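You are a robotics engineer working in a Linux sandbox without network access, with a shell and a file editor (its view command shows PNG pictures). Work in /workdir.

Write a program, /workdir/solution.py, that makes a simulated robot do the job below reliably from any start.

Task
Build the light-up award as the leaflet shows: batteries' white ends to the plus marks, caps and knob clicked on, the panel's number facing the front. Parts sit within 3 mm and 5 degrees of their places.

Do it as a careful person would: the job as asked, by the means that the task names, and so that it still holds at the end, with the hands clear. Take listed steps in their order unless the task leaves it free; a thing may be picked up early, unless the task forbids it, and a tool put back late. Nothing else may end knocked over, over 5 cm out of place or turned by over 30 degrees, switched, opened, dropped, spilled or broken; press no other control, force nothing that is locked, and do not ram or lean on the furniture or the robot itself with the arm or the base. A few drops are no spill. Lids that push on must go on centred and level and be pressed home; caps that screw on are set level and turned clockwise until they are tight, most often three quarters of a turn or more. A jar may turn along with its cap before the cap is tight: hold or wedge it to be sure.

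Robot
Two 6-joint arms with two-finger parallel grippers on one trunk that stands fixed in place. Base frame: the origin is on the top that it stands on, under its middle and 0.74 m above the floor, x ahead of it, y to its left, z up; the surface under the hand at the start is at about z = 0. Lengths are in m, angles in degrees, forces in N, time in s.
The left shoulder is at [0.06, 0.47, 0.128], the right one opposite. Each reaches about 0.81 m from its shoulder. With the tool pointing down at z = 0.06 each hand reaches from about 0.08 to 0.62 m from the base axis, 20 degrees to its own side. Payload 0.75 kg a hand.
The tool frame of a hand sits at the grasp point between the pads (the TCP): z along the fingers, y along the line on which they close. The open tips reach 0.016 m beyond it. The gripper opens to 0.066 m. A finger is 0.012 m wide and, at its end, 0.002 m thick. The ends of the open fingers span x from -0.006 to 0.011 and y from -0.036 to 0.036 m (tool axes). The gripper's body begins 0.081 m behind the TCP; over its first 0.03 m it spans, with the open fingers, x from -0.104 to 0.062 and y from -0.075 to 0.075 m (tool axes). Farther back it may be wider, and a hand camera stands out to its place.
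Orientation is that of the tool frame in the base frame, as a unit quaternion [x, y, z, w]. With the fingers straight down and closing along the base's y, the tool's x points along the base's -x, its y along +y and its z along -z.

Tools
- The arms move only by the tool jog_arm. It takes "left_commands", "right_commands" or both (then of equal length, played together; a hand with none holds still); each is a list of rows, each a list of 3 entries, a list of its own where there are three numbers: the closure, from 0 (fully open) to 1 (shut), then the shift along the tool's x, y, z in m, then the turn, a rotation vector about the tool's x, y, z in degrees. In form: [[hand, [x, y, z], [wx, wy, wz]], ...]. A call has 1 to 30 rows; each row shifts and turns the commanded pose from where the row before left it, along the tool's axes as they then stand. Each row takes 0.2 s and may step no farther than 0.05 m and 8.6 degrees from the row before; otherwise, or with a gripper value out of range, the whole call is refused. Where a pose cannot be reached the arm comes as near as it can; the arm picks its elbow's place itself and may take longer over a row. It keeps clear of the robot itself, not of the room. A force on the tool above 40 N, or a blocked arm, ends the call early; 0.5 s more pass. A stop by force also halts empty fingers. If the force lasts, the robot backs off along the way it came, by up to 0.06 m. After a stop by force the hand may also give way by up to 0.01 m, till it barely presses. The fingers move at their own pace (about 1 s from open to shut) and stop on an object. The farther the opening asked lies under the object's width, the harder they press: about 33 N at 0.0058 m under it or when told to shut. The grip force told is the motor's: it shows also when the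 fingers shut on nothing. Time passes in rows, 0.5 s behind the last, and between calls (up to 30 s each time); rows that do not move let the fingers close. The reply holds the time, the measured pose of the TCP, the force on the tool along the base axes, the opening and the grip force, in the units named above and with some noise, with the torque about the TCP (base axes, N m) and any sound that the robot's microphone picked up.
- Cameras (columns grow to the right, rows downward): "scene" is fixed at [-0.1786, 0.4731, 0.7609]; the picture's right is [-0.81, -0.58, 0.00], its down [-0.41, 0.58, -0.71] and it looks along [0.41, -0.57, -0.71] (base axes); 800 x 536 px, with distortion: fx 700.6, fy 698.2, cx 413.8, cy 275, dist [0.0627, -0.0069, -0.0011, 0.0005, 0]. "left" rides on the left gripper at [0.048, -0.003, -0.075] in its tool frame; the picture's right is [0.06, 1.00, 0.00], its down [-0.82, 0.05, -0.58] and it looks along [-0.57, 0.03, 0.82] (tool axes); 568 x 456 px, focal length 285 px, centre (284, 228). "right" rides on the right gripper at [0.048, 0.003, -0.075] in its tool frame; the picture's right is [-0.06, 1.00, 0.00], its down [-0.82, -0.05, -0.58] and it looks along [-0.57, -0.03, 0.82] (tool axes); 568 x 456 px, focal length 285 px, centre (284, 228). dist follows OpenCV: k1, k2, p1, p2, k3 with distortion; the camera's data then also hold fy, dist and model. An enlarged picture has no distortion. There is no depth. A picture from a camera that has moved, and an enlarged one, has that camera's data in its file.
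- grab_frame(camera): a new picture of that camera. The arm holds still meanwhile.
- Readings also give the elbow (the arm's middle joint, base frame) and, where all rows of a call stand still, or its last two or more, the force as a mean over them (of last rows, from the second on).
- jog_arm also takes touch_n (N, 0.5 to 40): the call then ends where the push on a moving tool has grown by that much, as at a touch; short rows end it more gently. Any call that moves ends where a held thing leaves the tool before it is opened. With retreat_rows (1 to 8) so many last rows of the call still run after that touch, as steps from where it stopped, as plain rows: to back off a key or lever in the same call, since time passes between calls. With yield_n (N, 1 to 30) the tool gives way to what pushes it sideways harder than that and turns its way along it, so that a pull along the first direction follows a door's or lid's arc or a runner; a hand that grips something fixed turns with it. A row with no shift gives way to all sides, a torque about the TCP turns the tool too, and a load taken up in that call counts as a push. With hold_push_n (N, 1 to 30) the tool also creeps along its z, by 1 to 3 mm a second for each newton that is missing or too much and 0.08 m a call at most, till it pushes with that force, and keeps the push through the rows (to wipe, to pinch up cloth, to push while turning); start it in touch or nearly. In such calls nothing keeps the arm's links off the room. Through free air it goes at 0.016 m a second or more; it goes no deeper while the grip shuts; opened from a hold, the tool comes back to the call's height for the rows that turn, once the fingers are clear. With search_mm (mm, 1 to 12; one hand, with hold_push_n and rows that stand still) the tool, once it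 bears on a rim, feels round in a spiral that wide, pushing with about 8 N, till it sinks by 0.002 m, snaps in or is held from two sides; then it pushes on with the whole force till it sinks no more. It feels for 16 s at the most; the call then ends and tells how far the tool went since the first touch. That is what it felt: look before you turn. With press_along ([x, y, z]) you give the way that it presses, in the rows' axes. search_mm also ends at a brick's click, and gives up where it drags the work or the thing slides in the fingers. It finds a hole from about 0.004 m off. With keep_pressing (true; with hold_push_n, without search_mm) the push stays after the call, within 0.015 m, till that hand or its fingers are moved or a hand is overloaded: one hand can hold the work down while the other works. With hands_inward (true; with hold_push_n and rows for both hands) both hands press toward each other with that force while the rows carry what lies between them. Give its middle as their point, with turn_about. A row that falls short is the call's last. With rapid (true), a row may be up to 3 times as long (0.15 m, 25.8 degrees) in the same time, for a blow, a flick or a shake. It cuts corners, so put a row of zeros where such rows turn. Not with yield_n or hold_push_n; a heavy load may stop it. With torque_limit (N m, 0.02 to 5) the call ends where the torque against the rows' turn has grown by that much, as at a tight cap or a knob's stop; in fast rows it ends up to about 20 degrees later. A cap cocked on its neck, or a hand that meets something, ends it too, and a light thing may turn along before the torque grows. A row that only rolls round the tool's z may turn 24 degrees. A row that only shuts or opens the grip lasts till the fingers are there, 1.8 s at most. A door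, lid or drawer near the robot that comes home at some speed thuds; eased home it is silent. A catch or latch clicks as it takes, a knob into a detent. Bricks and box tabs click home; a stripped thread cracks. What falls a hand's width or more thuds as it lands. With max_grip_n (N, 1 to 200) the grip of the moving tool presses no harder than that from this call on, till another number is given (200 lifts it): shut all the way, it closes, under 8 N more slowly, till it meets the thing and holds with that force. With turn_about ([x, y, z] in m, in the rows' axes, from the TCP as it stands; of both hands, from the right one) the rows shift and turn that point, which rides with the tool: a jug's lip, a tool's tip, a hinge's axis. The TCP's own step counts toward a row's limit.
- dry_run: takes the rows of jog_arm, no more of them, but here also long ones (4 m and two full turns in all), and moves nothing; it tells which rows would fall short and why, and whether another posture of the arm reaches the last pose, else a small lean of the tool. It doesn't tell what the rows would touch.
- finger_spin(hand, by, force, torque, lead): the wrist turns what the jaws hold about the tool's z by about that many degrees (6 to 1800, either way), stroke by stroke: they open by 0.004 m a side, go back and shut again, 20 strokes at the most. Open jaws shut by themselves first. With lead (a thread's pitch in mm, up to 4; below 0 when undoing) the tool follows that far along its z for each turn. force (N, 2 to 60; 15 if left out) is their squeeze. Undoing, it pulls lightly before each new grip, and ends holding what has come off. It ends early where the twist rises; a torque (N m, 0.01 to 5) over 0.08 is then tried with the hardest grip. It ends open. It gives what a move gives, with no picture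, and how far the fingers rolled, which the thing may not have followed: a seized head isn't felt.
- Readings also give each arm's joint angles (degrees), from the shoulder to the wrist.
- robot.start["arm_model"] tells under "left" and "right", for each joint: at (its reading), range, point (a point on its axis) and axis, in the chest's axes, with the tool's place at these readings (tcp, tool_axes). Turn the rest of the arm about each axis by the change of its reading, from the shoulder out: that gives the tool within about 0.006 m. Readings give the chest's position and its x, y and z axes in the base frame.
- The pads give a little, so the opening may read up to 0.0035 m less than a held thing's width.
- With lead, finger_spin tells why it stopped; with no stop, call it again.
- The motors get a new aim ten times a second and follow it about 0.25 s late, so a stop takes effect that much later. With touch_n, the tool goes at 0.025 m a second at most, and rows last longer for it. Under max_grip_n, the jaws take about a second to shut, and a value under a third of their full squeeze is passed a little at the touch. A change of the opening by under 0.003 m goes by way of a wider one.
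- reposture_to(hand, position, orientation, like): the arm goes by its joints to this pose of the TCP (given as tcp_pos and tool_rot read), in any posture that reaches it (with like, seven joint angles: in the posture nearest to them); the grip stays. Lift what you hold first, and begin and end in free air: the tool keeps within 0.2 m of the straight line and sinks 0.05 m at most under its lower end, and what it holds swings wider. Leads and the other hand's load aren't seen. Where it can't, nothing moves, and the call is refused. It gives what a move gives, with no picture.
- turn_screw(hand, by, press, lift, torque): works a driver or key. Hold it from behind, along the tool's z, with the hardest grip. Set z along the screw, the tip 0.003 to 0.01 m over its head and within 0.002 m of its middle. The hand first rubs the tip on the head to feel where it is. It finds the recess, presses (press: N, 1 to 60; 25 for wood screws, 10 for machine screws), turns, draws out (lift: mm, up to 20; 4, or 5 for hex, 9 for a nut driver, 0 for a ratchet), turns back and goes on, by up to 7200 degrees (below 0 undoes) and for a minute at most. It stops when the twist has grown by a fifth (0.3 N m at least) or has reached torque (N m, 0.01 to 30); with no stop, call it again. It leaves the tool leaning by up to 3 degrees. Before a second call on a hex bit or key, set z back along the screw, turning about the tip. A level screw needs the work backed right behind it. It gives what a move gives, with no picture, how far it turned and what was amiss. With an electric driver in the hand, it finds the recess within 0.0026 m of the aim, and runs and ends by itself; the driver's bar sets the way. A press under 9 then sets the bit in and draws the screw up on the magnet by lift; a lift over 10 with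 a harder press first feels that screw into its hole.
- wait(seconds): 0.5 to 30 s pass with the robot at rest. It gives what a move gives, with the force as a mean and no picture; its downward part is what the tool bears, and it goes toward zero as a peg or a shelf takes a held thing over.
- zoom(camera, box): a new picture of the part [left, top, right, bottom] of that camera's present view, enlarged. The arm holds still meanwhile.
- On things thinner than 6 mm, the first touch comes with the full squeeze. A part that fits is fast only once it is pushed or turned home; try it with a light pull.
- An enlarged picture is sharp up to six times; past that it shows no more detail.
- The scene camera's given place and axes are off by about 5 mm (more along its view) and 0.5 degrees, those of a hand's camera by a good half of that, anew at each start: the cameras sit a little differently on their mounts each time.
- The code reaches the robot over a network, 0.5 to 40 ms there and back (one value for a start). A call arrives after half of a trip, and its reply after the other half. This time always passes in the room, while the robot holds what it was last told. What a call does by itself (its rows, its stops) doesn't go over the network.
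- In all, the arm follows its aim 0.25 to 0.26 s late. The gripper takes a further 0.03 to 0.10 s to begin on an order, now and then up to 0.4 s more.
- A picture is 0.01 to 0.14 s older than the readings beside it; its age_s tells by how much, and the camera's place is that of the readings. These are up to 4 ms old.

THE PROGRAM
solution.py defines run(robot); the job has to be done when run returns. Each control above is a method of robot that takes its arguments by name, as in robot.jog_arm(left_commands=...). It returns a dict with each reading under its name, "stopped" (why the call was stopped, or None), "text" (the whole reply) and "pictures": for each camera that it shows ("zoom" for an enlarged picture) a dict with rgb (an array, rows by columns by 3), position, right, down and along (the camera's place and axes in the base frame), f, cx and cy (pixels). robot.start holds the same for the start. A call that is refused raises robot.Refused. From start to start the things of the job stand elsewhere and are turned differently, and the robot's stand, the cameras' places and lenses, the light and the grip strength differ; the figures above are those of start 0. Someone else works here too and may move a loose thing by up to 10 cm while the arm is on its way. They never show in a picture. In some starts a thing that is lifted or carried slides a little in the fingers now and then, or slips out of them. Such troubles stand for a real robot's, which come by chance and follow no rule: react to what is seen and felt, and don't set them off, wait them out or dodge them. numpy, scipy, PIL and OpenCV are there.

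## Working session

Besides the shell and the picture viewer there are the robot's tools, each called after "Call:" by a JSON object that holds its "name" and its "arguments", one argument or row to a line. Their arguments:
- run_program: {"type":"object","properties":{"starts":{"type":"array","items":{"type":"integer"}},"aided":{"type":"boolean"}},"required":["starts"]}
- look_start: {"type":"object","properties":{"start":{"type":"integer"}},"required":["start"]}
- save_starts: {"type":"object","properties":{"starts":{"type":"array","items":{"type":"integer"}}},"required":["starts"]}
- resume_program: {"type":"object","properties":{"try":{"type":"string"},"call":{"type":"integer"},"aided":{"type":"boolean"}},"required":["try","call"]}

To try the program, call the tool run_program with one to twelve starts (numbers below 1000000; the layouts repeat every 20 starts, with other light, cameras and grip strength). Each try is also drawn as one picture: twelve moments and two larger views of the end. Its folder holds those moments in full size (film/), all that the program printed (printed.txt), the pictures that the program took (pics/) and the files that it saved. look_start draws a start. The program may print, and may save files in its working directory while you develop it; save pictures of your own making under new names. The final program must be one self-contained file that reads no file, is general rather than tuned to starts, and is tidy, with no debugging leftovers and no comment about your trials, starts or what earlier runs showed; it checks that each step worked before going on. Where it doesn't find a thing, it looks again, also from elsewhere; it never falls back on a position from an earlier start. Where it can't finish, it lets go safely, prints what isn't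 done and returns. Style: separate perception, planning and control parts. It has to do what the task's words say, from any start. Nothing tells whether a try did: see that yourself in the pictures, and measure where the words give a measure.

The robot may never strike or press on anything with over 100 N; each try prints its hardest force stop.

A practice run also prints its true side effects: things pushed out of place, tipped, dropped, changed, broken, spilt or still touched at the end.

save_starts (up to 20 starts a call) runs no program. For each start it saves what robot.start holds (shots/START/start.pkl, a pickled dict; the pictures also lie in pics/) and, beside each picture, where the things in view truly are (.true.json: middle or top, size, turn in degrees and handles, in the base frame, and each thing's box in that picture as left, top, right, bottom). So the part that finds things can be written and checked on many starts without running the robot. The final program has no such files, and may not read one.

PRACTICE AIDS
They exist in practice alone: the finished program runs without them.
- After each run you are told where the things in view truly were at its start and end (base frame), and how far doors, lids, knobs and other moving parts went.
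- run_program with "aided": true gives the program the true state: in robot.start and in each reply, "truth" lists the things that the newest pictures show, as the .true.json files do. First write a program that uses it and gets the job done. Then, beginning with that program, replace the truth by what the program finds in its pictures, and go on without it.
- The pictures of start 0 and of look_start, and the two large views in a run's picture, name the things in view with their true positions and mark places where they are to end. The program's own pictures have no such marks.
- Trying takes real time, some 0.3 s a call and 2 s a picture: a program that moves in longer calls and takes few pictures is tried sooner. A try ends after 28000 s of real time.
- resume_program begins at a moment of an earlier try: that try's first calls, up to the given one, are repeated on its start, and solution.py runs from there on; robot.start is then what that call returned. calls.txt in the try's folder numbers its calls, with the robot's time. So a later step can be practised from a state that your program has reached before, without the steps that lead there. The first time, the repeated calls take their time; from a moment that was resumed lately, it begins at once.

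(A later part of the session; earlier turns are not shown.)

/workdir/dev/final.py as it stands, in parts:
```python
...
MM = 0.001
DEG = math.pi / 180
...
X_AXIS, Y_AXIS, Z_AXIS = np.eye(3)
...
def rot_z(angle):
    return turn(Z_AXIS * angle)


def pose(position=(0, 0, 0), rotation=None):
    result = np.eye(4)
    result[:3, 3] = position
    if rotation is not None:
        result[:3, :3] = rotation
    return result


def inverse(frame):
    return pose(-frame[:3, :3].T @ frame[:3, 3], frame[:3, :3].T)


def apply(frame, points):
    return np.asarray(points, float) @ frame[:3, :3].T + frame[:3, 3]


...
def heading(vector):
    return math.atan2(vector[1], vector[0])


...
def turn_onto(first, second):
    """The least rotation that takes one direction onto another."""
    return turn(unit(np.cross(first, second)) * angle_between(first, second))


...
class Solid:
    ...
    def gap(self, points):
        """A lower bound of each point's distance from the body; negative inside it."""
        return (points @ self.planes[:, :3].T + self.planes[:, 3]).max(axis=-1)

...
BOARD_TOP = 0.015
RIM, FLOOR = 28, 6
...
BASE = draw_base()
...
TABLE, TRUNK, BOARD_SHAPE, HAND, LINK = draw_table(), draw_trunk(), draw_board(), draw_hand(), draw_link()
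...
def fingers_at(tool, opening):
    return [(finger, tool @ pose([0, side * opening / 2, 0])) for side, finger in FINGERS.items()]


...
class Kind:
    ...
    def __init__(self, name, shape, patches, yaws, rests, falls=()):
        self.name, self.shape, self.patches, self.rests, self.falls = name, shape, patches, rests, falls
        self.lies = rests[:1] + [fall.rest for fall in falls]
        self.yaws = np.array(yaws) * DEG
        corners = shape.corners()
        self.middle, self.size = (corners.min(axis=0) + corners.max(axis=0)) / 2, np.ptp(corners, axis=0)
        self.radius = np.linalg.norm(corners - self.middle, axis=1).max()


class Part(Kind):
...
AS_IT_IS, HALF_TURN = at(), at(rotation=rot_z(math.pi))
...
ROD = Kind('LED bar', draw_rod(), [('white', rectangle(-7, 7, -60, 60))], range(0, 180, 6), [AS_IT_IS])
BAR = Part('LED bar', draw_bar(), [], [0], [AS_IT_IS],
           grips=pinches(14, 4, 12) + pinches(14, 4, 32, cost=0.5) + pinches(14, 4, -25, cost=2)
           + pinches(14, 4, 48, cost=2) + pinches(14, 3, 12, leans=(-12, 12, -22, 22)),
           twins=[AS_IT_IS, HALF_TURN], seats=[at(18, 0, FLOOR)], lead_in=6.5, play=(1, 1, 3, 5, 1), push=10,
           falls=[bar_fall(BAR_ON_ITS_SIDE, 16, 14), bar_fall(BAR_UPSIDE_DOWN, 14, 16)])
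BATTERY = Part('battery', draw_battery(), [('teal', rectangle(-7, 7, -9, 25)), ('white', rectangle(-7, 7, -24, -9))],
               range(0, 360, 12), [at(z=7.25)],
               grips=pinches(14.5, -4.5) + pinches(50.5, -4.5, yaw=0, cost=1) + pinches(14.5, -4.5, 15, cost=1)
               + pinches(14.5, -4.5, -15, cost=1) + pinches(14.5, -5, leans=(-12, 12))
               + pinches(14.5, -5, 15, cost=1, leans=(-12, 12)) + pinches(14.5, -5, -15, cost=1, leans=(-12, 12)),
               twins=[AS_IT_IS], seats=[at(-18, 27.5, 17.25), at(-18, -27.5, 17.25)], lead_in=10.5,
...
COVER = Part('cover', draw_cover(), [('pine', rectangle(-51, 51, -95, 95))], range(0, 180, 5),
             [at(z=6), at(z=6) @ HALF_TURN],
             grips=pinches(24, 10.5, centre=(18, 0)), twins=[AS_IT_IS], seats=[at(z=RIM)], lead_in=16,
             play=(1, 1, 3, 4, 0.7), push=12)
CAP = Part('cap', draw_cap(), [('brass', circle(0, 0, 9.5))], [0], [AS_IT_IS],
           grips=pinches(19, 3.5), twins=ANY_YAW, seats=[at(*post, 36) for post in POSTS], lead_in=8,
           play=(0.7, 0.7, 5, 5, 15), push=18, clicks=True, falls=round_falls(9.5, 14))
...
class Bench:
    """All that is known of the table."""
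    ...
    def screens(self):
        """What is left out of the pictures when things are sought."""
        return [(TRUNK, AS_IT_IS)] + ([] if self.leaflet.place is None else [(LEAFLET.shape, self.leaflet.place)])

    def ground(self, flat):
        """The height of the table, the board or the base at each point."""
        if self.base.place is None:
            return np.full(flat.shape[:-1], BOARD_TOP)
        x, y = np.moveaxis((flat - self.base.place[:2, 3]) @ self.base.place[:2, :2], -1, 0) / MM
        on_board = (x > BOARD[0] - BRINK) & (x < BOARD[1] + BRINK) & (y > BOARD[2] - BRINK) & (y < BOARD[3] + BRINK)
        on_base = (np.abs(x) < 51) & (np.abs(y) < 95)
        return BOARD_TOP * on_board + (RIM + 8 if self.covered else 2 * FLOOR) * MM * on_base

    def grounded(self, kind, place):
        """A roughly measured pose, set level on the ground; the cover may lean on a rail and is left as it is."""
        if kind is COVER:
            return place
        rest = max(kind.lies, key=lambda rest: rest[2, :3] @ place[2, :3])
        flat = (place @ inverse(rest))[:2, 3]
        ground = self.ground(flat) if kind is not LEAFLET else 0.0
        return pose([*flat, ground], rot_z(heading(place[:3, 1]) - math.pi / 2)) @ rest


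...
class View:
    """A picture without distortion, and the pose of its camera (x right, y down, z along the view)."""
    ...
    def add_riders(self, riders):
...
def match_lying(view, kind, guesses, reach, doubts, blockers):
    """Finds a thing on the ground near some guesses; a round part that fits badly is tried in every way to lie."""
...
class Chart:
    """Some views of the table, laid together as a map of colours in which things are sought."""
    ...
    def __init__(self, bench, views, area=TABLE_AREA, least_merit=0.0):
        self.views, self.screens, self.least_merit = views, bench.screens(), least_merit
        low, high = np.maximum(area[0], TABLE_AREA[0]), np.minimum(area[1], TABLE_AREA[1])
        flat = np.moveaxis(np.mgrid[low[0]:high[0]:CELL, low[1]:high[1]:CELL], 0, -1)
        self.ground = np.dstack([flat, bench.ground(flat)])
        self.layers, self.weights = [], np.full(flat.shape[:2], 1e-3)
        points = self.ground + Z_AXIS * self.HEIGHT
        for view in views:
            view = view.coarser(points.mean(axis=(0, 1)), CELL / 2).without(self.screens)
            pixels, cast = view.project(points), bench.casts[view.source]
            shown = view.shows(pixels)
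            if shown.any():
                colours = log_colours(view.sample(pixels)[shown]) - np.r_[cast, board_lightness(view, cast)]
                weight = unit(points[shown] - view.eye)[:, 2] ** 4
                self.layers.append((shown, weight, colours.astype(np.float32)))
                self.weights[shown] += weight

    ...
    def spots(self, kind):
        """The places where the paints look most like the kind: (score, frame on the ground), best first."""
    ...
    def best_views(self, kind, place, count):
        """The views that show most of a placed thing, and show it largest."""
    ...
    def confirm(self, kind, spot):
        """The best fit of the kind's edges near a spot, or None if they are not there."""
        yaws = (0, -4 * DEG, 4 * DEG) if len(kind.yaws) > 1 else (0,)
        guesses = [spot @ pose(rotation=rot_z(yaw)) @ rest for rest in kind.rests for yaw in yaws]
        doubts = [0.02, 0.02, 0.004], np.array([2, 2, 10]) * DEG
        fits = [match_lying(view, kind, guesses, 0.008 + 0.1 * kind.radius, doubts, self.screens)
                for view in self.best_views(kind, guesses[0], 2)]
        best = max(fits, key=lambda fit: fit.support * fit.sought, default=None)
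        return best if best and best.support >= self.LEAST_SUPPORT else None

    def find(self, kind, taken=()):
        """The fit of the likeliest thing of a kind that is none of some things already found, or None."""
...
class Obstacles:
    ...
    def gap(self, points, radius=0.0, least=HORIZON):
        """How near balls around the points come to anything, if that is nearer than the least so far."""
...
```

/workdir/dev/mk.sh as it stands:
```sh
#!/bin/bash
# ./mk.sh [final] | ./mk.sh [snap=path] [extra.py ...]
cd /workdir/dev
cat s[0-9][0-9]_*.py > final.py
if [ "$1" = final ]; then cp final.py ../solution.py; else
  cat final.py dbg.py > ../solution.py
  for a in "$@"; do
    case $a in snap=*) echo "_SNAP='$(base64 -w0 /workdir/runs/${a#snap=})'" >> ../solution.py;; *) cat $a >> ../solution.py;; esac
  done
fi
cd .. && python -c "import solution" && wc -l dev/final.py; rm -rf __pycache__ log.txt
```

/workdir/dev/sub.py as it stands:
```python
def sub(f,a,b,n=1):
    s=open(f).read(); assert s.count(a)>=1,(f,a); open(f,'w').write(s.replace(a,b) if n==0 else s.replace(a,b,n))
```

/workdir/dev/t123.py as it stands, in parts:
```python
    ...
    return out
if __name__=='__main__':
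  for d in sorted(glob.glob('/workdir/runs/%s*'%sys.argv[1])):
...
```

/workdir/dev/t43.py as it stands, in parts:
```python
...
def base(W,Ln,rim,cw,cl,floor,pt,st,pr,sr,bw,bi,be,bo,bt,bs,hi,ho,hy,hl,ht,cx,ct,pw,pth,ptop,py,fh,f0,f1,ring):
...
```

```bash
cd /workdir/runs; for f in 0[2-5]*/log.txt; do awk -v f=${f%/log.txt} '/INSTALL/{k=$3} /PICK/{p=$0} /held thing left/{getline; print f,k,$0}' $f; done | cut -c1-170
```

```text
024_start126 cap [327] STOPPED stopped in row 8 (right hand): the held thing left the tool; the commanded pose is now the measured one
024_start126 cap [328]     r still_holds [ 299.3 -147.9   91.9] b -2.6 w 0.0 part [-68.9 -49.1  57.7]
025_start150 cap [316] STOPPED stopped in row 15 (right hand): the held thing left the tool; the commanded pose is now the measured one
025_start150 cap [317]     r still_holds [ 348.1 -254.1   98.5] b -4.4 w 0.0 part [  -9.1 -153.1   63.5]
032_start162 LED [98] STOPPED stopped in row 8 (left hand): the held thing left the tool; the commanded pose is now the measured one
032_start162 LED [99]     l still_holds [292.8 143.   87.4] b -3.0 w 0.0 part [ 40.7 138.6  52.2]
032_start162 LED [123] STOPPED stopped in row 1 (left hand): the held thing left the tool; the commanded pose is now the measured one
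032_start162 LED [124]     l still_holds [279.4 175.8  62.4] b -2.8 w 0.0 part [ 27.4 171.7  17.7]
032_start162 LED [150] STOPPED stopped in row 9 (left hand): the held thing left the tool; the commanded pose is now the measured one
032_start162 LED [151]     l still_holds [281.7 148.4  88.3] b -3.3 w 0.0 part [ 28.7 145.2  52.5]
032_start165 battery [174] STOPPED stopped in row 9 (left hand): the held thing left the tool; the commanded pose is now the measured one
032_start165 battery [175]     l still_holds [187.1  85.2  85.1] b -3.4 w 0.0 part [-68.6  90.1  58.5]
034_start182 cap [323] STOPPED stopped in row 9 (right hand): the held thing left the tool; the commanded pose is now the measured one
034_start182 cap [324]     r still_holds [ 208.1 -149.3   93. ] b -3.8 w 0.0 part [ -47.7 -149.3   57.3]
036_start184 cap [281] STOPPED stopped in row 1 (right hand): the held thing left the tool; the commanded pose is now the measured one
036_start184 cap [282]     r still_holds [ 187.2 -135.3   60.8] b -3.0 w 0.0 part [ -68.4 -143.7   26. ]
036_start187 LED [92] STOPPED stopped in row 1 (left hand): the held thing left the tool; the commanded pose is now the measured one
036_start187 LED [93]     l still_holds [341.6 160.9  58.4] b -3.6 w 0.0 part [ 84.7 170.6  13.5]
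036_start192 LED [108] STOPPED stopped in row 3 (left hand): the held thing left the tool; the commanded pose is now the measured one
036_start192 LED [109]     l still_holds [175.4 186.1  38.2] b -6.7 w 0.0 part [-115.9   93.5    5.9]
036_start192 cap [378] STOPPED stopped in row 1 (right hand): the held thing left the tool; the commanded pose is now the measured one
036_start192 cap [379]     r still_holds [ 241.5 -136.9   59.7] b -4.7 w 0.0 part [ -67.8 -239.8   24.7]
037_start186 LED [126] STOPPED stopped in row 1 (left hand): the held thing left the tool; the commanded pose is now the measured one
037_start186 LED [127]     l still_holds [568.5 241.5  41.1] b -4.2 w 0.0 part [191.5 313.4   9.4]
037_start195 cap [317] STOPPED stopped in row 13 (right hand): the held thing left the tool; the commanded pose is now the measured one
037_start195 cap [318]     r still_holds [ 232.1 -186.3   91.1] b -4.3 w 0.0 part [ -27.1 -185.9   55.9]
037_start196 LED [97] STOPPED stopped in row 1 (right hand): the held thing left the tool; the commanded pose is now the measured one
037_start196 LED [98]     r still_holds [446.3 -89.8  54.3] b -2.9 w 0.0 part [136.5  13.4   4.4]
038_start204 cap [281] STOPPED stopped in row 8 (right hand): the held thing left the tool; the commanded pose is now the measured one
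038_start204 cap [282]     r still_holds [ 194.4 -122.1   97.4] b -3.8 w 0.0 part [ -59.9 -127.    63.5]
039_start208 LED [93] STOPPED stopped in row 5 (left hand): the held thing left the tool; the commanded pose is now the measured one
039_start208 LED [94]     l still_holds [182.4 232.2  51.8] b -7.3 w 0.0 part [-165.6  234.    18. ]
039_start210 battery [228] STOPPED stopped in row 1 (left hand): the held thing left the tool; the commanded pose is now the measured one
039_start210 battery [229]     l still_holds [403.3  80.3  58.7] b -1.1 w 0.0 part [ 46.6 183.9  25.5]
039_start212 LED [135] STOPPED stopped in row 13 (left hand): the held thing left the tool; the commanded pose is now the measured one
039_start212 LED [136]     l still_holds [260.1 118.3  84.5] b -3.4 w 0.0 part [-43.1  11.7  48.5]
039_start212 LED [161] STOPPED stopped in row 17 (right hand): the held thing left the tool; the commanded pose is now the measured one
039_start212 LED [162]     r still_holds [320.3  76.3  94.2] b -2.2 w 0.0 part [16.8 -9.1 58.7]
039_start214 cap [260] STOPPED stopped in row 8 (right hand): the held thing left the tool; the commanded pose is now the measured one
039_start214 cap [261]     r still_holds [ 305.7 -213.1   91.7] b -4.1 w 0.0 part [ -61.8 -115.5   58.2]
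039_start217 cap [376] STOPPED stopped in row 2 (right hand): the held thing left the tool; the commanded pose is now the measured one
039_start217 cap [377]     r still_holds [ 192.6 -236.8   62.7] b -4.9 w 0.0 part [ -64.1 -241.9   12.5]
041_start208 LED [125] STOPPED stopped in row 24 (left hand): the held thing left the tool; the commanded pose is now the measured one
041_start208 LED [126]     l still_holds [275.  291.3  87. ] b -9.4 w 0.0 part [-72.2 293.   55.8]
043_start208 LED [98] STOPPED stopped in row 10 (left hand): the held thing left the tool; the commanded pose is now the measured one
043_start208 LED [99]     l still_holds [187.6 239.3 115.7] b -8.4 w 0.0 part [-160.9  240.3   83. ]
043_start212 LED [98] STOPPED stopped in row 11 (left hand): the held thing left the tool; the commanded pose is now the measured one
043_start212 LED [99]     l still_holds [145.5 252.1 113.3] b -7.7 w 0.0 part [-147.1  158.6   79.7]
046_start218 battery [132] STOPPED stopped in row 10 (left hand): the held thing left the tool; the commanded pose is now the measured one
046_start218 battery [133]     l still_holds [366.8 183.9  97.3] b -4.9 w 0.0 part [ 12.  286.4  70.3]
047_start234 cap [241] STOPPED stopped in row 16 (right hand): the held thing left the tool; the commanded pose is now the measured one
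047_start234 cap [242]     r still_holds [ 332.1 -158.3  100.4] b -3.2 w 0.0 part [-34.1 -60.7  66.4]
053_start312 cover [235] STOPPED stopped in row 20 (right hand): the held thing left the tool; the commanded pose is now the measured one
053_start312 cover [236]     r still_holds [370.5 -44.5 131.9] b -1.9 w 0.0 part [  54.5 -158.4   89. ]
053_start312 cap [312] STOPPED stopped in row 12 (left hand): the held thing left the tool; the commanded pose is now the measured one
053_start312 cap [313]     l still_holds [269.3 -27.2  97.3] b -6.1 w 0.0 part [ -38.2 -129.7   62.5]
053_start312 cap [384] STOPPED stopped in row 14 (right hand): the held thing left the tool; the commanded pose is now the measured one
053_start312 cap [385]     r still_holds [273.3 -80.6  82.9] b -1.9 w 0.0 part [ -33.5 -180.9   49.2]
055_start420 cover [267] STOPPED stopped in row 1 (right hand): the held thing left the tool; the commanded pose is now the measured one
055_start420 cover [268]     r still_holds [ 320.9 -208.3   77. ] b -2.1 w 0.0 part [  72.6 -189.    30.8]
055_start420 cover [294] STOPPED stopped in row 8 (right hand): the held thing left the tool; the commanded pose is now the measured one
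055_start420 cover [295]     r still_holds [ 321.  -189.6   98. ] b -3.6 w 0.0 part [  70.1 -172.    56.4]
055_start420 cover [320] STOPPED stopped in row 13 (right hand): the held thing left the tool; the commanded pose is now the measured one
055_start420 cover [321]     r still_holds [ 320.2 -148.6   98.3] b -2.9 w 0.0 part [  62.3 -132.5   56.3]
055_start420 cap [417] STOPPED stopped in row 11 (right hand): the held thing left the tool; the commanded pose is now the measured one
055_start420 cap [418]     r still_holds [ 221.8 -112.2   94.4] b -2.8 w 0.0 part [ -30.8 -115.8   59.4]
055_start420 cap [443] STOPPED stopped in row 9 (left hand): the held thing left the tool; the commanded pose is now the measured one
055_start420 cap [444]     l still_holds [ 228.  -120.    96.7] b -4.5 w 0.0 part [ -22.3 -123.8   59.8]
055_start421 cap [281] STOPPED stopped in row 1 (right hand): the held thing left the tool; the commanded pose is now the measured one
055_start422 cover [235] STOPPED stopped in row 15 (right hand): the held thing left the tool; the commanded pose is now the measured one
055_start422 cap [306] STOPPED stopped in row 22 (right hand): the held thing left the tool; the commanded pose is now the measured one
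```

```bash
cd /workdir/dev; sed -n '/^class Solid/,/^class Shape/p' s*.py; sed -n '/^class Obstacles/,/^class Mover/p' s30_plan.py; sed -n '/^def search_shape/,/^def match_shape/p' s20_fit.py;  sed -n '/^def fit_shape/,/^def /p' s20_fit.py; head -30 s00_head.py
```

```text
class Solid:
    """A convex body, kept as the planes that bound it."""

    def __init__(self, corners):
        self.corners = np.asarray(corners, float)
        planes = ConvexHull(self.corners).equations
        self.planes = planes[np.unique(planes.round(6), axis=0, return_index=True)[1]]

    def skin(self, spacing):
        """Points spread over the body's surface."""
        points = []
        for first, second, third in self.corners[ConvexHull(self.corners).simplices]:
            count = math.ceil(max(np.linalg.norm([second - first, third - first, third - second], axis=1)) / spacing)
            points += [first + (along * (second - first) + across * (third - first)) / count
                       for along in range(count + 1) for across in range(count + 1 - along)]
        points = np.array(points)
        return np.vstack([self.corners, points[np.unique((points / spacing).round(), axis=0, return_index=True)[1]]])

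    def ahead_of(self, place, depth):
        """The corners of that part of the placed body which lies beyond a depth along z."""
        corners = apply(place, self.corners)
        far, near = corners[corners[:, 2] > depth], corners[corners[:, 2] <= depth]
        cuts = far[:, None] + (near - far[:, None]) * (far[:, None, 2:] - depth) / (far[:, None, 2:] - near[:, 2:])
        return np.vstack([far, cuts.reshape(-1, 3)])

    def gap(self, points):
        """A lower bound of each point's distance from the body; negative inside it."""
        return (points @ self.planes[:, :3].T + self.planes[:, 3]).max(axis=-1)

    def hides(self, eye, points, margin):
        """Which points are hidden from the eye by the body grown by the margin."""
        at_eye = self.planes[:, :3] @ eye + self.planes[:, 3] - margin
        rate = (points - eye) @ self.planes[:, :3].T
        rate[np.abs(rate) < 1e-12] = 1e-12
        crossing = -at_eye / rate
        enters = np.where(rate < 0, crossing, 0).max(axis=1)
        leaves = np.where(rate > 0, crossing, 1).min(axis=1)
        return np.maximum(enters, 0) < np.minimum(leaves, 1)


class Shape:
class Obstacles:
    """Placed shapes that are in the way, and those that are to be given a wide berth."""

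    def __init__(self, placed, shunned=(), above=-math.inf):
        solids = [(solid, place, berth) for group, berth in ((placed, 0.0), (shunned, 0.025))
                  for shape, place in group for solid in shape.solids
                  if apply(place, solid.corners)[:, 2].max() > above]
        self.planes = [solid.planes @ inverse(place) - [0, 0, 0, berth] for solid, place, berth in solids]
        self.low = np.array([apply(place, solid.corners).min(axis=0) - berth for solid, place, berth in solids])
        self.high = np.array([apply(place, solid.corners).max(axis=0) + berth for solid, place, berth in solids])

    def gap(self, points, radius=0.0, least=HORIZON):
        """How near balls around the points come to anything, if that is nearer than the least so far."""
        apart = np.maximum(self.low - points.max(axis=0), points.min(axis=0) - self.high).max(axis=1) - radius
        for index in np.argsort(apart):
            if apart[index] >= least:
                break
            planes = self.planes[index]
            gap = (points @ planes[:, :3].T + planes[:, 3]).max(axis=1).min() - radius
            least = min(least, max(gap, apart[index]))
        return least


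class Mover:
def search_shape(view, shape, guesses, reach, pixel_size, blockers=(), keep=3):
    """Slides each guessed pose over the picture, up to a reach in metres; gives the best poses with their scores."""
    corners = apply(guesses[0], shape.corners())
    middle = corners.mean(axis=0)
    slide = int(reach / pixel_size)
    half = slide + int(1.15 * np.linalg.norm(corners - middle, axis=1).max() / pixel_size) + 4
    crop = view.aimed_at(middle, pixel_size, half)
    slopes = [cv2.Sobel(np.log(crop.tones), -1, *order, scale=0.25) for order in ((1, 0), (0, 1))]
    total = np.sqrt((slopes[0] ** 2 + slopes[1] ** 2).sum(axis=2)) + 1e-6
    usable = cv2.erode(crop.valid.astype(np.uint8), np.ones((5, 5), np.uint8)) > 0
    answers = []
    for angle in np.arange(8) * math.pi / 8:
        slope = np.linalg.norm(slopes[0] * math.cos(angle) + slopes[1] * math.sin(angle), axis=2)
        answer = cv2.GaussianBlur((slope / total) ** 8 * total ** 2 / (total ** 2 + 0.15 ** 2), (0, 0), 0.9)
        answers.append(np.pad(np.where(usable, answer, 0.1).astype(np.float32), slide))
    results = []
    sampled = [EdgeSamples(crop, shape, guess, blockers, apart=2.0) for guess in guesses]
    for guess, samples in zip(guesses, sampled):
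        bins = (np.arctan2(samples.across[:, 1], samples.across[:, 0]) * 8 / math.pi).round().astype(int) % 8
        score = np.zeros((2 * slide + 1,) * 2, np.float32)
        for (column, row), index in zip(samples.pixels.round().astype(int), bins):
            score += answers[index][row:row + 2 * slide + 1, column:column + 2 * slide + 1]
        score /= max(len(bins), 0.6 * len(sampled[0].points), 10)       # a pose that hides its edges gains nothing
        for _ in range(2):
            row, column = np.unravel_index(score.argmax(), score.shape)
            swing = turn_onto(crop.camera[:3, 2], crop.rays(crop.centre + [column - slide, row - slide]))
            results.append((float(score[row, column]), pose(view.eye, swing) @ pose(-view.eye) @ guess, guess))
            cv2.circle(score, (int(column), int(row)), 4, 0, -1)
    return sorted(results, key=lambda result: -result[0])[:keep]


def match_shape(views, shape, guesses, reach, trust, blockers=()):
def fit_shape(views, shape, start, belief, trust, blockers=(), reaches=(6, 4, 3, 2, 2)):
    """Moves a shape from its start until its edges lie on those of the views, held softly to a believed pose."""
    place, information, found, expected = start, trust, 0.0, 0.0
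    for reach in reaches:
        rates, misses, weights, expected = [np.zeros((0, 6))], [[]], [[]], 0.0
        for view in views:
            samples = EdgeSamples(view, shape, place, blockers)
            if len(samples.points):
                miss, contrast = samples.find_edges(view, reach)
                strength = np.minimum(contrast / (3 * FAINT_EDGE), 1)
                rates.append(edge_rates(view, samples, place))
                misses.append(miss)
                weights.append(samples.weights * strength)
                expected += samples.weights @ np.maximum(strength, 1 - 0.85 * samples.glare(view))
        rates, misses, weights = np.vstack(rates), np.concatenate(misses), np.concatenate(weights)
        to_belief, step = step_between(place, belief), np.zeros(6)
        for _ in range(4):
            robust = weights / (1 + ((misses - rates @ step) / (0.4 * reach)) ** 2) ** 2
            scaled = rates * (robust / (0.5 + 0.25 * reach) ** 2)[:, None]
            information = trust + scaled.T @ rates
            step = np.linalg.solve(information, trust @ to_belief + scaled.T @ misses)
        place = stepped(place, step)
        found = weights[np.abs(misses - rates @ step) < 1.2].sum()
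    return Fit(place, found / max(expected, 1.0), expected, information)


def search_shape(view, shape, guesses, reach, pixel_size, blockers=(), keep=3):
"""Builds the light-up award: LED bar, batteries, cover, caps, knob, panel.

The arms' readings are only roughly true, so every grasp and every insertion is steered by the hand's own camera,
in which 3-D edge models of the part and of its seat are fitted.

Sections: geometry, the kit and the hand (models), perception, planning, control, the job.
Units are metres and radians; the drawings of the parts are given in millimetres.
"""
import collections
import contextlib
import copy
import itertools
import math

import cv2
import numpy as np
from scipy.optimize import least_squares
from scipy.spatial import ConvexHull
from scipy.spatial.transform import Rotation

MM = 0.001
DEG = math.pi / 180


# ======================================================================================================================
# Geometry
# ======================================================================================================================

X_AXIS, Y_AXIS, Z_AXIS = np.eye(3)
```

```bash
cd /workdir/dev; grep -l "chart_" *.py; ls ../runs/055_start428/ ../runs/055_start433 ../runs/055_start411 | grep -v "^snap" | tr '\n' ' '; echo; grep -v "^\[[0-9]*\]     " ../runs/055_start428/log.txt | awk '/DROP/{p=1} p' | cut -c1-170 | head -50
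```

```text
dbg.py
../runs/055_start411: calls.txt chart_229.pkl chart_298.pkl chart_390.pkl chart_430.pkl chart_470.pkl chart_509.pkl chart_549.pkl chart_589.pkl chart_629.pkl chart_669.pkl chart_709.pkl chart_749.pkl chart_789.pkl chart_829.pkl film film.png fits hist.pkl log.txt pics printed.txt solution.py  ../runs/055_start428/: calls.txt chart_119.pkl chart_163.pkl chart_201.pkl chart_383.pkl chart_423.pkl chart_433.pkl chart_472.pkl chart_483.pkl chart_523.pkl chart_545.pkl chart_585.pkl chart_595.pkl chart_635.pkl chart_647.pkl chart_687.pkl chart_710.pkl chart_749.pkl chart_771.pkl chart_819.pkl film film.png fits hist.pkl log.txt pics printed.txt solution.py  ../runs/055_start433: calls.txt chart_228.pkl chart_252.pkl chart_291.pkl chart_301.pkl chart_341.pkl chart_351.pkl chart_391.pkl chart_414.pkl chart_454.pkl chart_465.pkl chart_558.pkl chart_639.pkl chart_683.pkl chart_721.pkl chart_765.pkl chart_804.pkl chart_848.pkl chart_891.pkl film film.png fits hist.pkl log.txt pics printed.txt solution.py 
[370] DROP cover 0.8405521326234693 [0.4144, -0.0706, 0.1035]
[370] SETBACK the right arm stopped: injected drop at 0.84
[372] INSTALL cover [ 0.  0. 28.] cpu 44
[372] SEARCH cover
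[383] REVIEW
[423] SETBACK the cover is not to be seen
[423] INSTALL cover [ 0.  0. 28.] cpu 48
[423] SEARCH cover
[433] REVIEW
[472] SETBACK the cover is not to be seen
[472] INSTALL cover [ 0.  0. 28.] cpu 51
[472] SEARCH cover
[483] REVIEW
[523] FOUND cover [423.6  -56.7   23.75] up 1.00
[523] PICK cover left STOP tilt 28 cost 4.8 [423.6  -56.7   23.75]
[529]   fit#64 cover sup 0.58 n 411 d [ 1.8  1.3 -3.4 -0.1  1.5  0. ] sd [0.35 0.24 0.49]
[529]   UP 1.00
[531]   aimed [ -3.     0.41 -11.22   0.53  -0.67  -1.  ]
[533] SETBACK the fingers did not get it
[533] INSTALL cover [ 0.  0. 28.] cpu 55
[533] SEARCH cover
[545] REVIEW
[585] SETBACK the cover is not to be seen
[585] INSTALL cover [ 0.  0. 28.] cpu 60
[585] SEARCH cover
[595] REVIEW
[635] SETBACK the cover is not to be seen
[635] INSTALL cover [ 0.  0. 28.] cpu 64
[635] SEARCH cover
[647] REVIEW
[687] FOUND cover [423.88 -56.18  23.46] up 1.00
[687] PICK cover left STOP tilt 29 cost 4.6 [423.88 -56.18  23.46]
[693]   fit#65 cover sup 0.57 n 411 d [ 1.5  1.  -3.6 -0.2  1.7  0.9] sd [0.35 0.23 0.48]
[693]   UP 1.00
[695]   aimed [ -3.07   0.14 -11.76   0.53  -0.72  -0.84]
[697] SETBACK the fingers did not get it
[697] INSTALL cover [ 0.  0. 28.] cpu 69
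[697] SEARCH cover
[710] REVIEW
[749] FOUND cover [424.83 -62.54  23.17] up 1.00
[749] PICK cover left STOP tilt 30 cost 7.6 [424.83 -62.54  23.17]
[755]   fit#66 cover sup 0.58 n 432 d [-8.5  4.9 -2.4  1.3  6.   0.9] sd [0.13 0.39 0.47]
[755]   UP 0.99
[755] SETBACK it does not lie quite as it was seen
[755] INSTALL cover [ 0.  0. 28.] cpu 73
[755] PICK cover left STOP tilt 29 cost 12.7 [416.34 -57.59  20.8 ]
[758]   fit#67 cover sup 0.53 n 397 d [-0.2  0.3  1.8  0.   0.3  0. ] sd [0.13 0.44 0.48]
[758]   UP 0.99
[758] SETBACK it is no longer where it was seen
[758] INSTALL cover [ 0.  0. 28.] cpu 73
```

```bash
cd /workdir/dev; sed -n '/^class View/,/^class EdgeSamples/p' s20_fit.py | head -120; sed -n '/^X_AXIS/,$p' s00_head.py | grep -A3 "^def " | head -120; cat sub.py
```

```text
class View:
    """A picture without distortion, and the pose of its camera (x right, y down, z along the view)."""

    def __init__(self, rgb, camera, focal, centre, valid=None, riders=(), source='scene'):
        self.rgb, self.camera, self.focal, self.centre = rgb, camera, focal, np.asarray(centre, float)
        self.source = source
        self.size = np.array(rgb.shape[1::-1])
        self.valid = np.ones(rgb.shape[:2], bool) if valid is None else valid
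        self.riders = list(riders)       # shapes that stand in the way, placed in the camera's frame
        self.tones = cv2.GaussianBlur(rgb.astype(np.float32) + TONE_FLOOR, (0, 0), 0.7)

    @classmethod
    def of(cls, picture, camera=None):
        if camera is None:
            camera = camera_pose(picture)
        rgb, centre = picture['rgb'], np.array([picture['cx'], picture['cy']]) - PIXEL_MIDDLE
        if picture.get('dist') is not None:
            lens = np.array([[picture['f'], 0, centre[0]], [0, picture.get('fy', picture['f']), centre[1]], [0, 0, 1]])
            square = lens.copy()
            square[1, 1] = picture['f']
            rgb = cv2.undistort(rgb, lens, np.asarray(picture['dist'], float), None, square)
        return cls(rgb, camera, picture['f'], centre)

    @property
    def eye(self):
        return self.camera[:3, 3]

    def add_riders(self, riders):
        self.riders = self.riders + riders
        covered = np.zeros(self.valid.shape, np.uint8)
        for shape, place in riders:
            for solid in shape.solids:
                points = solid.ahead_of(place, 3 * MM)
                if len(points) > 2:
                    pixels = np.clip(self.centre + self.focal * points[:, :2] / points[:, 2:], -2e4, 2e4)
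                    cv2.fillConvexPoly(covered, cv2.convexHull(pixels.astype(np.int32)), 1)
        self.valid = self.valid & (cv2.dilate(covered, np.ones((5, 5), np.uint8)) == 0)

    def without(self, placed):
        """The same view with the placed shapes masked out."""
        view = copy.copy(self)
        view.add_riders([(shape, inverse(self.camera) @ place) for shape, place in placed])
        return view

    def hidden(self, points, blockers=()):
        """Which points lie behind the riders or the given placed shapes."""
        hidden = np.zeros(len(points), bool)
        for shape, place in [(shape, self.camera @ place) for shape, place in self.riders] + list(blockers):
            local = inverse(place)
            eye, local_points = apply(local, self.eye), apply(local, points)
            for solid in shape.solids:
                hidden |= solid.hides(eye, local_points, 0.4 * MM)
        return hidden

    def project(self, points):
        local = apply(inverse(self.camera), points)
        return self.centre + self.focal * local[..., :2] / np.maximum(local[..., 2:], 1e-4)

    def rays(self, pixels):
        flat = (np.asarray(pixels, float) - self.centre) / self.focal
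        return unit(np.concatenate([flat, np.ones_like(flat[..., :1])], axis=-1)) @ self.camera[:3, :3].T

    def on_level(self, pixels, height):
        rays = self.rays(pixels)
        return self.eye + rays * (height - self.eye[2]) / np.minimum(rays[..., 2:], -1e-3)

    def frames(self, pixels, border=2):
        return ((pixels >= border) & (pixels <= self.size - 1 - border)).all(axis=-1)

    def share_shown(self, points):
        return self.shows(self.project(points)).mean()

    def shows(self, pixels, border=2):
        column, row = np.moveaxis(np.clip(pixels, 0, self.size - 1).round().astype(int), -1, 0)
        return self.frames(pixels, border) & self.valid[row, column]

    def pixel_size(self, point):
        return max((point - self.eye) @ self.camera[:3, 2], 1 * MM) / self.focal

    def coarser(self, point, pixel_size):
        """The picture scaled down until a pixel covers about that much at a point."""
        factor = round(pixel_size / self.pixel_size(point))
        if factor < 2:
            return self
        columns, rows = self.size // factor
        rgb = cv2.resize(self.rgb[:rows * factor, :columns * factor], (columns, rows), interpolation=cv2.INTER_AREA)
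        return View(rgb, self.camera, self.focal / factor, (self.centre + 0.5) / factor - 0.5,
                    self.valid[::factor, ::factor][:rows, :columns], self.riders, self.source)

    def sample(self, pixels, image=None):
        pixels = np.asarray(pixels, np.float32)
        grid = pixels.reshape(-1, pixels.shape[-2], 2)
        found = cv2.remap(self.tones if image is None else image, grid, None, cv2.INTER_LINEAR,
                          borderMode=cv2.BORDER_REPLICATE)
        return found.reshape(pixels.shape[:-1] + (-1,))

    def aimed_at(self, point, pixel_size, half):
        """The picture as a camera at the same place would take it, looking straight at a point."""
        ray = point - self.eye
        camera = pose(self.eye, turn_onto(self.camera[:3, 2], ray) @ self.camera[:3, :3])
        focal = np.linalg.norm(ray) / pixel_size
        grid = np.moveaxis(np.mgrid[-half:half + 1, -half:half + 1][::-1], 0, -1) / focal
        pixels = self.project(apply(camera, np.concatenate([grid, np.ones_like(grid[..., :1])], axis=-1)))
        shrink = self.focal / focal
        source = cv2.GaussianBlur(self.rgb, (0, 0), 0.4 * shrink) if shrink > 1.5 else self.rgb
        return View(self.sample(pixels, source), camera, focal, (half, half), self.shows(pixels, 1))


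def camera_pose(picture):
    axes = np.c_[picture['right'], picture['down'], picture['along']]
    return pose(picture['position'], Rotation.from_matrix(axes).as_matrix())


class EdgeSamples:
def turn(vector):
    """Rotation matrix of a rotation vector."""
    return cv2.Rodrigues(np.asarray(vector, float))[0]

--
def turn_vector(rotation):
    return Rotation.from_matrix(rotation).as_rotvec()


def rot_x(angle):
    return turn(X_AXIS * angle)


def rot_y(angle):
    return turn(Y_AXIS * angle)


def rot_z(angle):
    return turn(Z_AXIS * angle)


def pose(position=(0, 0, 0), rotation=None):
    result = np.eye(4)
    result[:3, 3] = position
    if rotation is not None:
--
def inverse(frame):
    return pose(-frame[:3, :3].T @ frame[:3, 3], frame[:3, :3].T)


def apply(frame, points):
    return np.asarray(points, float) @ frame[:3, :3].T + frame[:3, 3]


def shifted(frame, offset):
    """The frame moved by an offset given in its parent's axes."""
    return pose(frame[:3, 3] + offset, frame[:3, :3])

--
def raised(frame, height):
    return shifted(frame, Z_AXIS * height)


def stepped(frame, step):
    """The frame shifted and turned by six numbers, in its own axes."""
    return frame @ pose(step[:3], turn(step[3:]))

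--
def step_between(first, second):
    between = inverse(first) @ second
    return np.r_[between[:3, 3], turn_vector(between[:3, :3])]

--
def difference(first, second, point=(0, 0, 0)):
    """From one frame to another: the shift of a point that rides with them, and the turn, in the parent's axes."""
    return np.r_[apply(second, point) - apply(first, point), turn_vector(second[:3, :3] @ first[:3, :3].T)]

--
def blend(first, second, share):
    return stepped(first, step_between(first, second) * share)


def ramp(values, low, high):
    return np.clip((values - low) / (high - low), 0, 1)


def unit(vector):
    vector = np.asarray(vector, float)
    return vector / np.maximum(np.linalg.norm(vector, axis=-1, keepdims=True), 1e-12)

--
def heading(vector):
    return math.atan2(vector[1], vector[0])


def angle_between(first, second):
    return math.acos(np.clip(unit(first) @ unit(second), -1, 1))


def turn_onto(first, second):
    """The least rotation that takes one direction onto another."""
    return turn(unit(np.cross(first, second)) * angle_between(first, second))

--
def rectangle(x0, x1, y0, y1):
    return np.array([[x0, y0], [x1, y0], [x1, y1], [x0, y1]], float)


def circle(x, y, radius, sides=24):
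    angles = np.arange(sides) * 2 * math.pi / sides
    return np.c_[x + radius * np.cos(angles), y + radius * np.sin(angles)]

--
def rounded(x0, x1, y0, y1, radius):
    centres = rectangle(x0 + radius, x1 - radius, y0 + radius, y1 - radius)
    quarter = np.linspace(0, math.pi / 2, 6)
    return np.vstack([centre + radius * np.c_[np.cos(quarter + start), np.sin(quarter + start)]
def sub(f,a,b,n=1):
    s=open(f).read(); assert s.count(a)>=1,(f,a); open(f,'w').write(s.replace(a,b) if n==0 else s.replace(a,b,n))
```

```bash
cd /workdir/dev; mkdir -p old8; cp s[0-9][0-9]_*.py old8/; python - <<'E'
from sub import sub
sub('s00_head.py','from scipy.optimize import least_squares','from scipy.optimize import least_squares, linprog')
sub('s12_kinds.py','''        """The height of the table, the board or the base at each point."""''','''        """The height of the table, the board, the base or its cover at each point."""''')
sub('s12_kinds.py','''        on_base = (np.abs(x) < 51) & (np.abs(y) < 95)
        return BOARD_TOP * on_board + (RIM + 8 if self.covered else 2 * FLOOR) * MM * on_base
''','''        on_base, on_ridge = (np.abs(x) < 51) & (np.abs(y) < 95), (np.abs(x - 18) < 12) & (np.abs(y) < 60)
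        return BOARD_TOP * on_board + (RIM + 8 + 14 * on_ridge if self.covered else 2 * FLOOR) * MM * on_base

    def may_lean(self, kind, place):
        """Whether a thing is long enough to be propped up by the base, and lies over it, if only in part."""
        return kind in (COVER, ROD, BAR) and any(map(self.base.covers, apply(place, kind.sole[::7])))

    def propped(self, kind, place):
        """A level pose, lifted and tipped as little as the base and the board under it allow; a bar doesn't roll."""
        points = apply(inverse(self.base.place) @ place, kind.sole)
        lifts = -BOARD_TOP - points[:, 2]
        built_in = [(thing.kind.shape, thing.seat) for thing in self.parts if thing.seat is not None]
        for shape, seat in [(BOARD_SHAPE, AS_IT_IS), (BASE, AS_IT_IS)] + built_in:
            for solid in shape.solids:
                heights = apply(seat, solid.corners)[:, 2]
                over = solid.gap(apply(inverse(seat), points * [1, 1, 0] + heights.mean() * Z_AXIS)) < 0
                lifts[over] = np.maximum(lifts[over], heights.max() - points[over, 2])
        levers = np.c_[np.ones(len(points)), (kind.sole - kind.middle)[:, :2] * [kind is COVER, 1]]
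        lift, *slopes = linprog([1, 0, 0], -levers, -lifts, bounds=[(None, None)] + [(-0.6, 0.6)] * 2).x
        tipped = turn_onto(Z_AXIS, [-slopes[0] * (kind is COVER), -slopes[1], 1])
        return place @ pose(kind.middle + lift * Z_AXIS, tipped) @ pose(-kind.middle)
''')
sub('s12_kinds.py','''        self.radius = np.linalg.norm(corners - self.middle, axis=1).max()
''','''        self.radius = np.linalg.norm(corners - self.middle, axis=1).max()
        self.sole = self.middle + self.size * np.mgrid[-0.5:0.5:26j, -0.5:0.5:48j, -0.5:0].reshape(3, -1).T
''')
E
cat s[0-9][0-9]_*.py > final.py
cat > t130.py <<'E'
import sys,pickle,time,glob
from final import *
np.set_printoptions(precision=2,suppress=True,linewidth=200)
def load(f):
    d=pickle.load(open(f,'rb'));B=Bench();B.casts=d['casts']
    for t,(p,s,u) in zip([B.base,B.leaflet]+B.parts,d['things']): t.place,t.seat,t.sure=p,s,u
    vs=[]
    for png,cam,f_,c,src,tool,op in d['views']:
        v=View(cv2.imdecode(png,1),cam,f_,c,source=src);v.tool,v.opening=tool,op
        v.add_riders([(s,inverse(cam)@p) for s,p in fingers_at(tool,op)]);vs.append(v)
    return B,vs,d['args']
def rel(B,kind,p):
    q=inverse(B.base.place)@p;return '%s up %s yaw %.0f'%((apply(q,kind.middle)/MM).round(1),(q[:2,2]/DEG).round(1),heading(q[:3,0])/DEG)
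if __name__=='__main__':
  kind={'cover':COVER,'rod':ROD,'cap':CAP,'battery':BATTERY}[sys.argv[1]]
  for f in sys.argv[2:]:
    B,vs,(a,k)=load('../runs/'+f);c=Chart(B,vs,*a,**k);print(f,len(vs))
    for score,spot in itertools.islice(c.spots(kind),2):
        print('  spot %.2f'%score,rel(B,kind,spot),B.may_lean(kind,spot))
        if B.may_lean(kind,spot):
            t=time.time();g=B.propped(kind,spot);print('    propped',rel(B,kind,g),'%.2fs'%(time.time()-t))
    t=time.time();fit=c.find(kind);print('  ->',fit and ('%.2f '%fit.support+rel(B,kind,fit.place)),'%.1fs'%(time.time()-t))
E
python t130.py cover 055_start428/chart_{383,423,433,472,523,749,819}.pkl 055_start433/chart_{228,252,291,301,341,454}.pkl 055_start411/chart_229.pkl
```

```text
055_start428/chart_383.pkl 4
  spot 0.66 [ 61.  -57.8  11.1] up [0. 0.] yaw 174 True
    propped [ 61.  -57.8  35.1] up [24.6 -2.4] yaw 174 0.01s
  spot 0.42 [  70.3 -121.9   11.2] up [0. 0.] yaw -1 True
    propped [  70.3 -121.9   34.2] up [21.6  1.3] yaw -1 0.01s
  -> None 0.9s
055_start428/chart_423.pkl 16
  spot 0.68 [ 60.6 -58.2  11.1] up [0. 0.] yaw 174 True
    propped [ 60.6 -58.2  35.1] up [24.6 -2.4] yaw 174 0.01s
  spot 0.36 [  69.9 -122.3   11.2] up [0. 0.] yaw -1 True
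    propped [  69.9 -122.3   34.2] up [21.5  1.4] yaw -1 0.01s
  -> None 1.4s
055_start428/chart_433.pkl 4
  spot 0.60 [ 58.9 -65.8  11.2] up [0. 0.] yaw -1 True
    propped [ 58.9 -65.8  35.1] up [24.7 -0.3] yaw -1 0.01s
  spot 0.44 [55.6  0.3 11.2] up [0. 0.] yaw 9 True
    propped [55.6  0.3 38.7] up [22.6  0.2] yaw 10 0.01s
  -> None 0.8s
055_start428/chart_472.pkl 16
  spot 0.66 [ 64.6 -60.3  11.2] up [0. 0.] yaw -1 True
    propped [ 64.6 -60.3  33.1] up [23.  -0.2] yaw -1 0.01s
  spot 0.35 [  73.9 -124.4   11.2] up [0. 0.] yaw 4 True
    propped [  73.9 -124.4   32.7] up [22.   2.1] yaw 4 0.01s
  -> None 1.4s
055_start428/chart_523.pkl 16
  spot 0.65 [ 66.6 -60.3  11.2] up [0. 0.] yaw -1 True
    propped [ 66.6 -60.3  33.1] up [23.  -0.2] yaw -1 0.01s
  spot 0.34 [  75.9 -124.4   11.2] up [0. 0.] yaw 4 True
    propped [  75.9 -124.4   30.7] up [16.4 -0. ] yaw 5 0.01s
  -> 0.57 [ 64.6 -61.   19.9] up [ 2.4 -0.1] yaw 0 1.4s
055_start428/chart_749.pkl 16
  spot 0.69 [ 60.6 -58.2  11.1] up [0. 0.] yaw 174 True
    propped [ 60.6 -58.2  35.1] up [24.6 -2.4] yaw 174 0.01s
  spot 0.37 [  69.9 -122.3   11.2] up [0. 0.] yaw -1 True
    propped [  69.9 -122.3   34.2] up [21.5  1.4] yaw -1 0.01s
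  -> 0.55 [ 65.3 -66.5  19.3] up [-0.1  1.7] yaw -1 1.2s
055_start428/chart_819.pkl 16
  spot 0.67 [ 62.6 -58.3  11.1] up [0. 0.] yaw 174 True
    propped [ 62.6 -58.3  35.1] up [24.6 -2.4] yaw 174 0.01s
  spot 0.37 [  73.9 -122.4   11.2] up [0. 0.] yaw 9 True
    propped [  73.9 -122.4   33.2] up [22.3  3.3] yaw 10 0.01s
  -> None 1.3s
055_start433/chart_228.pkl 4
  spot 0.72 [  63.3 -105.4   11.1] up [0. 0.] yaw 175 True
    propped [  63.3 -105.4   35.7] up [21.6  0.5] yaw 174 0.01s
  spot 0.45 [ 67.6 -39.4  11.1] up [0. 0.] yaw 175 True
    propped [ 67.6 -39.4  34.1] up [23.7 -2.2] yaw 175 0.01s
  -> 0.62 [  63.5 -108.8   17. ] up [8.9 1.4] yaw -6 0.6s
055_start433/chart_252.pkl 4
  spot 0.67 [  61.3 -104.9   11.2] up [0. 0.] yaw -0 True
    propped [  61.3 -104.9   36.7] up [22.4  2.3] yaw -1 0.01s
  spot 0.42 [ 65.6 -39.   11.1] up [0. 0.] yaw 175 True
    propped [ 65.6 -39.   34.1] up [23.7 -2.2] yaw 175 0.01s
  -> None 0.8s
055_start433/chart_291.pkl 16
  spot 0.73 [  63.6 -105.7   11.1] up [0. 0.] yaw 175 True
    propped [  63.6 -105.7   35.7] up [21.6  0.5] yaw 174 0.01s
  spot 0.39 [ 73.9 -41.8  11.2] up [0. 0.] yaw 170 True
    propped [ 73.9 -41.8  33.1] up [22.6 -4.1] yaw 170 0.01s
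  -> None 1.3s
055_start433/chart_301.pkl 4
  spot 0.67 [  65.3 -119.    11.2] up [0. 0.] yaw -0 True
    propped [  65.3 -119.    36.3] up [21.7  2.5] yaw -1 0.01s
  spot 0.49 [ 67.6 -53.   11.1] up [0. 0.] yaw 175 True
    propped [ 67.6 -53.   33.1] up [22.9 -2.1] yaw 175 0.01s
  -> None 1.0s
055_start433/chart_341.pkl 16
  spot 0.73 [  63.6 -107.7   11.1] up [0. 0.] yaw 175 True
    propped [  63.6 -107.7   35.8] up [21.6  0.5] yaw 174 0.01s
  spot 0.39 [ 63.9 -41.7  11.2] up [0. 0.] yaw 5 True
    propped [ 63.9 -41.7  34.2] up [22.6  1. ] yaw 5 0.01s
  -> None 1.2s
055_start433/chart_454.pkl 16
  spot 0.72 [  63.6 -105.7   11.1] up [0. 0.] yaw 175 True
    propped [  63.6 -105.7   35.7] up [21.6  0.5] yaw 174 0.01s
  spot 0.38 [ 73.9 -41.8  11.2] up [0. 0.] yaw 170 True
    propped [ 73.9 -41.8  33.1] up [22.6 -4.1] yaw 170 0.01s
  -> None 1.3s
055_start411/chart_229.pkl 4
  spot 0.89 [  58.9 -207.5   11.2] up [0. 0.] yaw 70 False
  spot 0.39 [ 118.9 -233.4   11.1] up [0. 0.] yaw 65 False
  -> 0.89 [  59.  -209.3   16.9] up [ 0.2 -4.9] yaw -112 0.3s
```

```bash
cd /workdir/dev; python - <<'E'
from sub import sub
sub('s22_find.py','''        self.views, self.screens, self.least_merit = views, bench.screens(), least_merit
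''','''        self.bench, self.views, self.screens, self.least_merit = bench, views, bench.screens(), least_merit
''')
sub('s22_find.py','''        guesses = [spot @ pose(rotation=rot_z(yaw)) @ rest for rest in kind.rests for yaw in yaws]
        doubts = [0.02, 0.02, 0.004], np.array([2, 2, 10]) * DEG
        fits = [match_lying(view, kind, guesses, 0.008 + 0.1 * kind.radius, doubts, self.screens)
                for view in self.best_views(kind, guesses[0], 2)]
''','''        level = [spot @ pose(rotation=rot_z(yaw)) @ rest for rest in kind.rests for yaw in yaws]
        options = [(level, ([0.02, 0.02, 0.004], np.array([2, 2, 10]) * DEG))]
        if self.bench.may_lean(kind, spot):
            options.append(([self.bench.propped(kind, guess) for guess in level],
                            ([0.02, 0.02, 0.006], np.array([4, 4, 10]) * DEG)))
        fits = [match_lying(view, kind, guesses, 0.008 + 0.1 * kind.radius, doubts, self.screens)
                for guesses, doubts in options for view in self.best_views(kind, guesses[0], 2)]
''')
sub('s12_kinds.py','''        """A roughly measured pose, set level on the ground; the cover may lean on a rail and is left as it is."""
        if kind is COVER:
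''','''        """A roughly measured pose, set level on the ground; what may lean on a rail or the base is left as it is."""
        if kind is COVER or self.may_lean(kind, place):
''')
E
cat s[0-9][0-9]_*.py > final.py
python t130.py cover 055_start428/chart_{383,423,433,472,523,749,819}.pkl 055_start433/chart_{228,252,291,301,341,454}.pkl 055_start411/chart_229.pkl | grep -v "spot\|propped" | paste - -; python t130.py cap 055_start411/chart_{390,430,470}.pkl 055_start433/chart_{683,721,765}.pkl | grep -v "propped" 
```

```text
055_start428/chart_383.pkl 4	  -> 0.94 [ 63.9 -62.3  33.1] up [26.4 -0.1] yaw 0 0.6s
055_start428/chart_423.pkl 16	  -> 0.94 [ 64.1 -62.   32.4] up [26.4 -0.1] yaw 0 0.9s
055_start428/chart_433.pkl 4	  -> 0.94 [ 64.  -62.3  33.5] up [26.4 -0. ] yaw -0 0.5s
055_start428/chart_472.pkl 16	  -> 0.95 [ 63.7 -62.2  32.9] up [26.4 -0.1] yaw 0 0.9s
055_start428/chart_523.pkl 16	  -> 0.95 [ 64.2 -61.9  32. ] up [26.3 -0.2] yaw 0 0.9s
055_start428/chart_749.pkl 16	  -> 0.94 [ 64.1 -62.4  32.9] up [26.3  0. ] yaw 0 0.9s
055_start428/chart_819.pkl 16	  -> 0.95 [ 64.  -62.4  33.3] up [26.3  0.1] yaw 0 0.9s
055_start433/chart_228.pkl 4	  -> 0.89 [  64.1 -106.2   37.3] up [23.8  0.1] yaw -7 0.6s
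055_start433/chart_252.pkl 4	  -> 0.94 [  64.8 -106.    37.6] up [23.8  0.3] yaw -7 0.6s
055_start433/chart_291.pkl 16	  -> 0.83 [  63.6 -106.1   37.2] up [23.7  0.1] yaw -7 0.9s
055_start433/chart_301.pkl 4	  -> 0.85 [  65.  -105.4   38. ] up [23.8  0.2] yaw -7 1.1s
055_start433/chart_341.pkl 16	  -> 0.90 [  64.7 -106.3   35.5] up [23.8  0.1] yaw -7 1.0s
055_start433/chart_454.pkl 16	  -> 0.89 [  64.6 -106.5   35. ] up [23.7  0.3] yaw -7 1.0s
055_start411/chart_229.pkl 4	  -> 0.89 [  59.  -209.3   16.9] up [ 0.2 -4.9] yaw -112 0.3s
055_start411/chart_390.pkl 16
  spot 0.73 [10.3 25.5 56.4] up [0. 0.] yaw 0 False
  spot 0.62 [18.2 79.6 42.4] up [0. 0.] yaw 0 False
  -> 0.89 [ 9.1 26.1 56.3] up [-0.6 -0.3] yaw 0 0.3s
055_start411/chart_430.pkl 16
  spot 0.75 [10.3 25.5 56.4] up [0. 0.] yaw 0 False
  spot 0.63 [18.2 79.6 42.4] up [0. 0.] yaw 0 False
  -> 0.89 [ 9.  26.  56.4] up [-0.8 -0.2] yaw -1 0.1s
055_start411/chart_470.pkl 16
  spot 0.73 [10.3 25.5 56.4] up [0. 0.] yaw 0 False
  spot 0.60 [18.2 79.6 42.4] up [0. 0.] yaw 0 False
  -> 0.88 [ 9.2 25.8 55.4] up [ 0.  -0.5] yaw 0 0.3s
055_start433/chart_683.pkl 16
  spot 0.75 [14.2 22.5 56.4] up [0. 0.] yaw -0 False
  spot 0.70 [16.5 82.5 42.4] up [0. 0.] yaw -0 False
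  -> 0.99 [18.5 81.5 41.5] up [-0.9  0. ] yaw -1 0.1s
055_start433/chart_721.pkl 16
  spot 0.70 [14.5 82.5 42.4] up [0. 0.] yaw -0 False
  spot 0.70 [14.2 22.5 56.4] up [0. 0.] yaw -0 False
  -> 0.98 [18.  81.  41.9] up [-1.   0.2] yaw -1 0.1s
055_start433/chart_765.pkl 16
  spot 0.69 [14.2 22.5 56.4] up [0. 0.] yaw -0 False
  spot 0.65 [16.5 82.5 42.4] up [0. 0.] yaw -0 False
  -> 0.98 [18.7 81.1 41.5] up [-0.8 -0.4] yaw -1 0.4s
```

```bash
cd /workdir/dev; cat x_cfg.py; ./mk.sh x_cfg.py x_drop.py
```

```text
DROP_KINDS={'cover':(0.35,1.0),'cap':(0.3,1.0),'knob':(0.3,1.0)};STOP_AT='panel'
2509 dev/final.py
```

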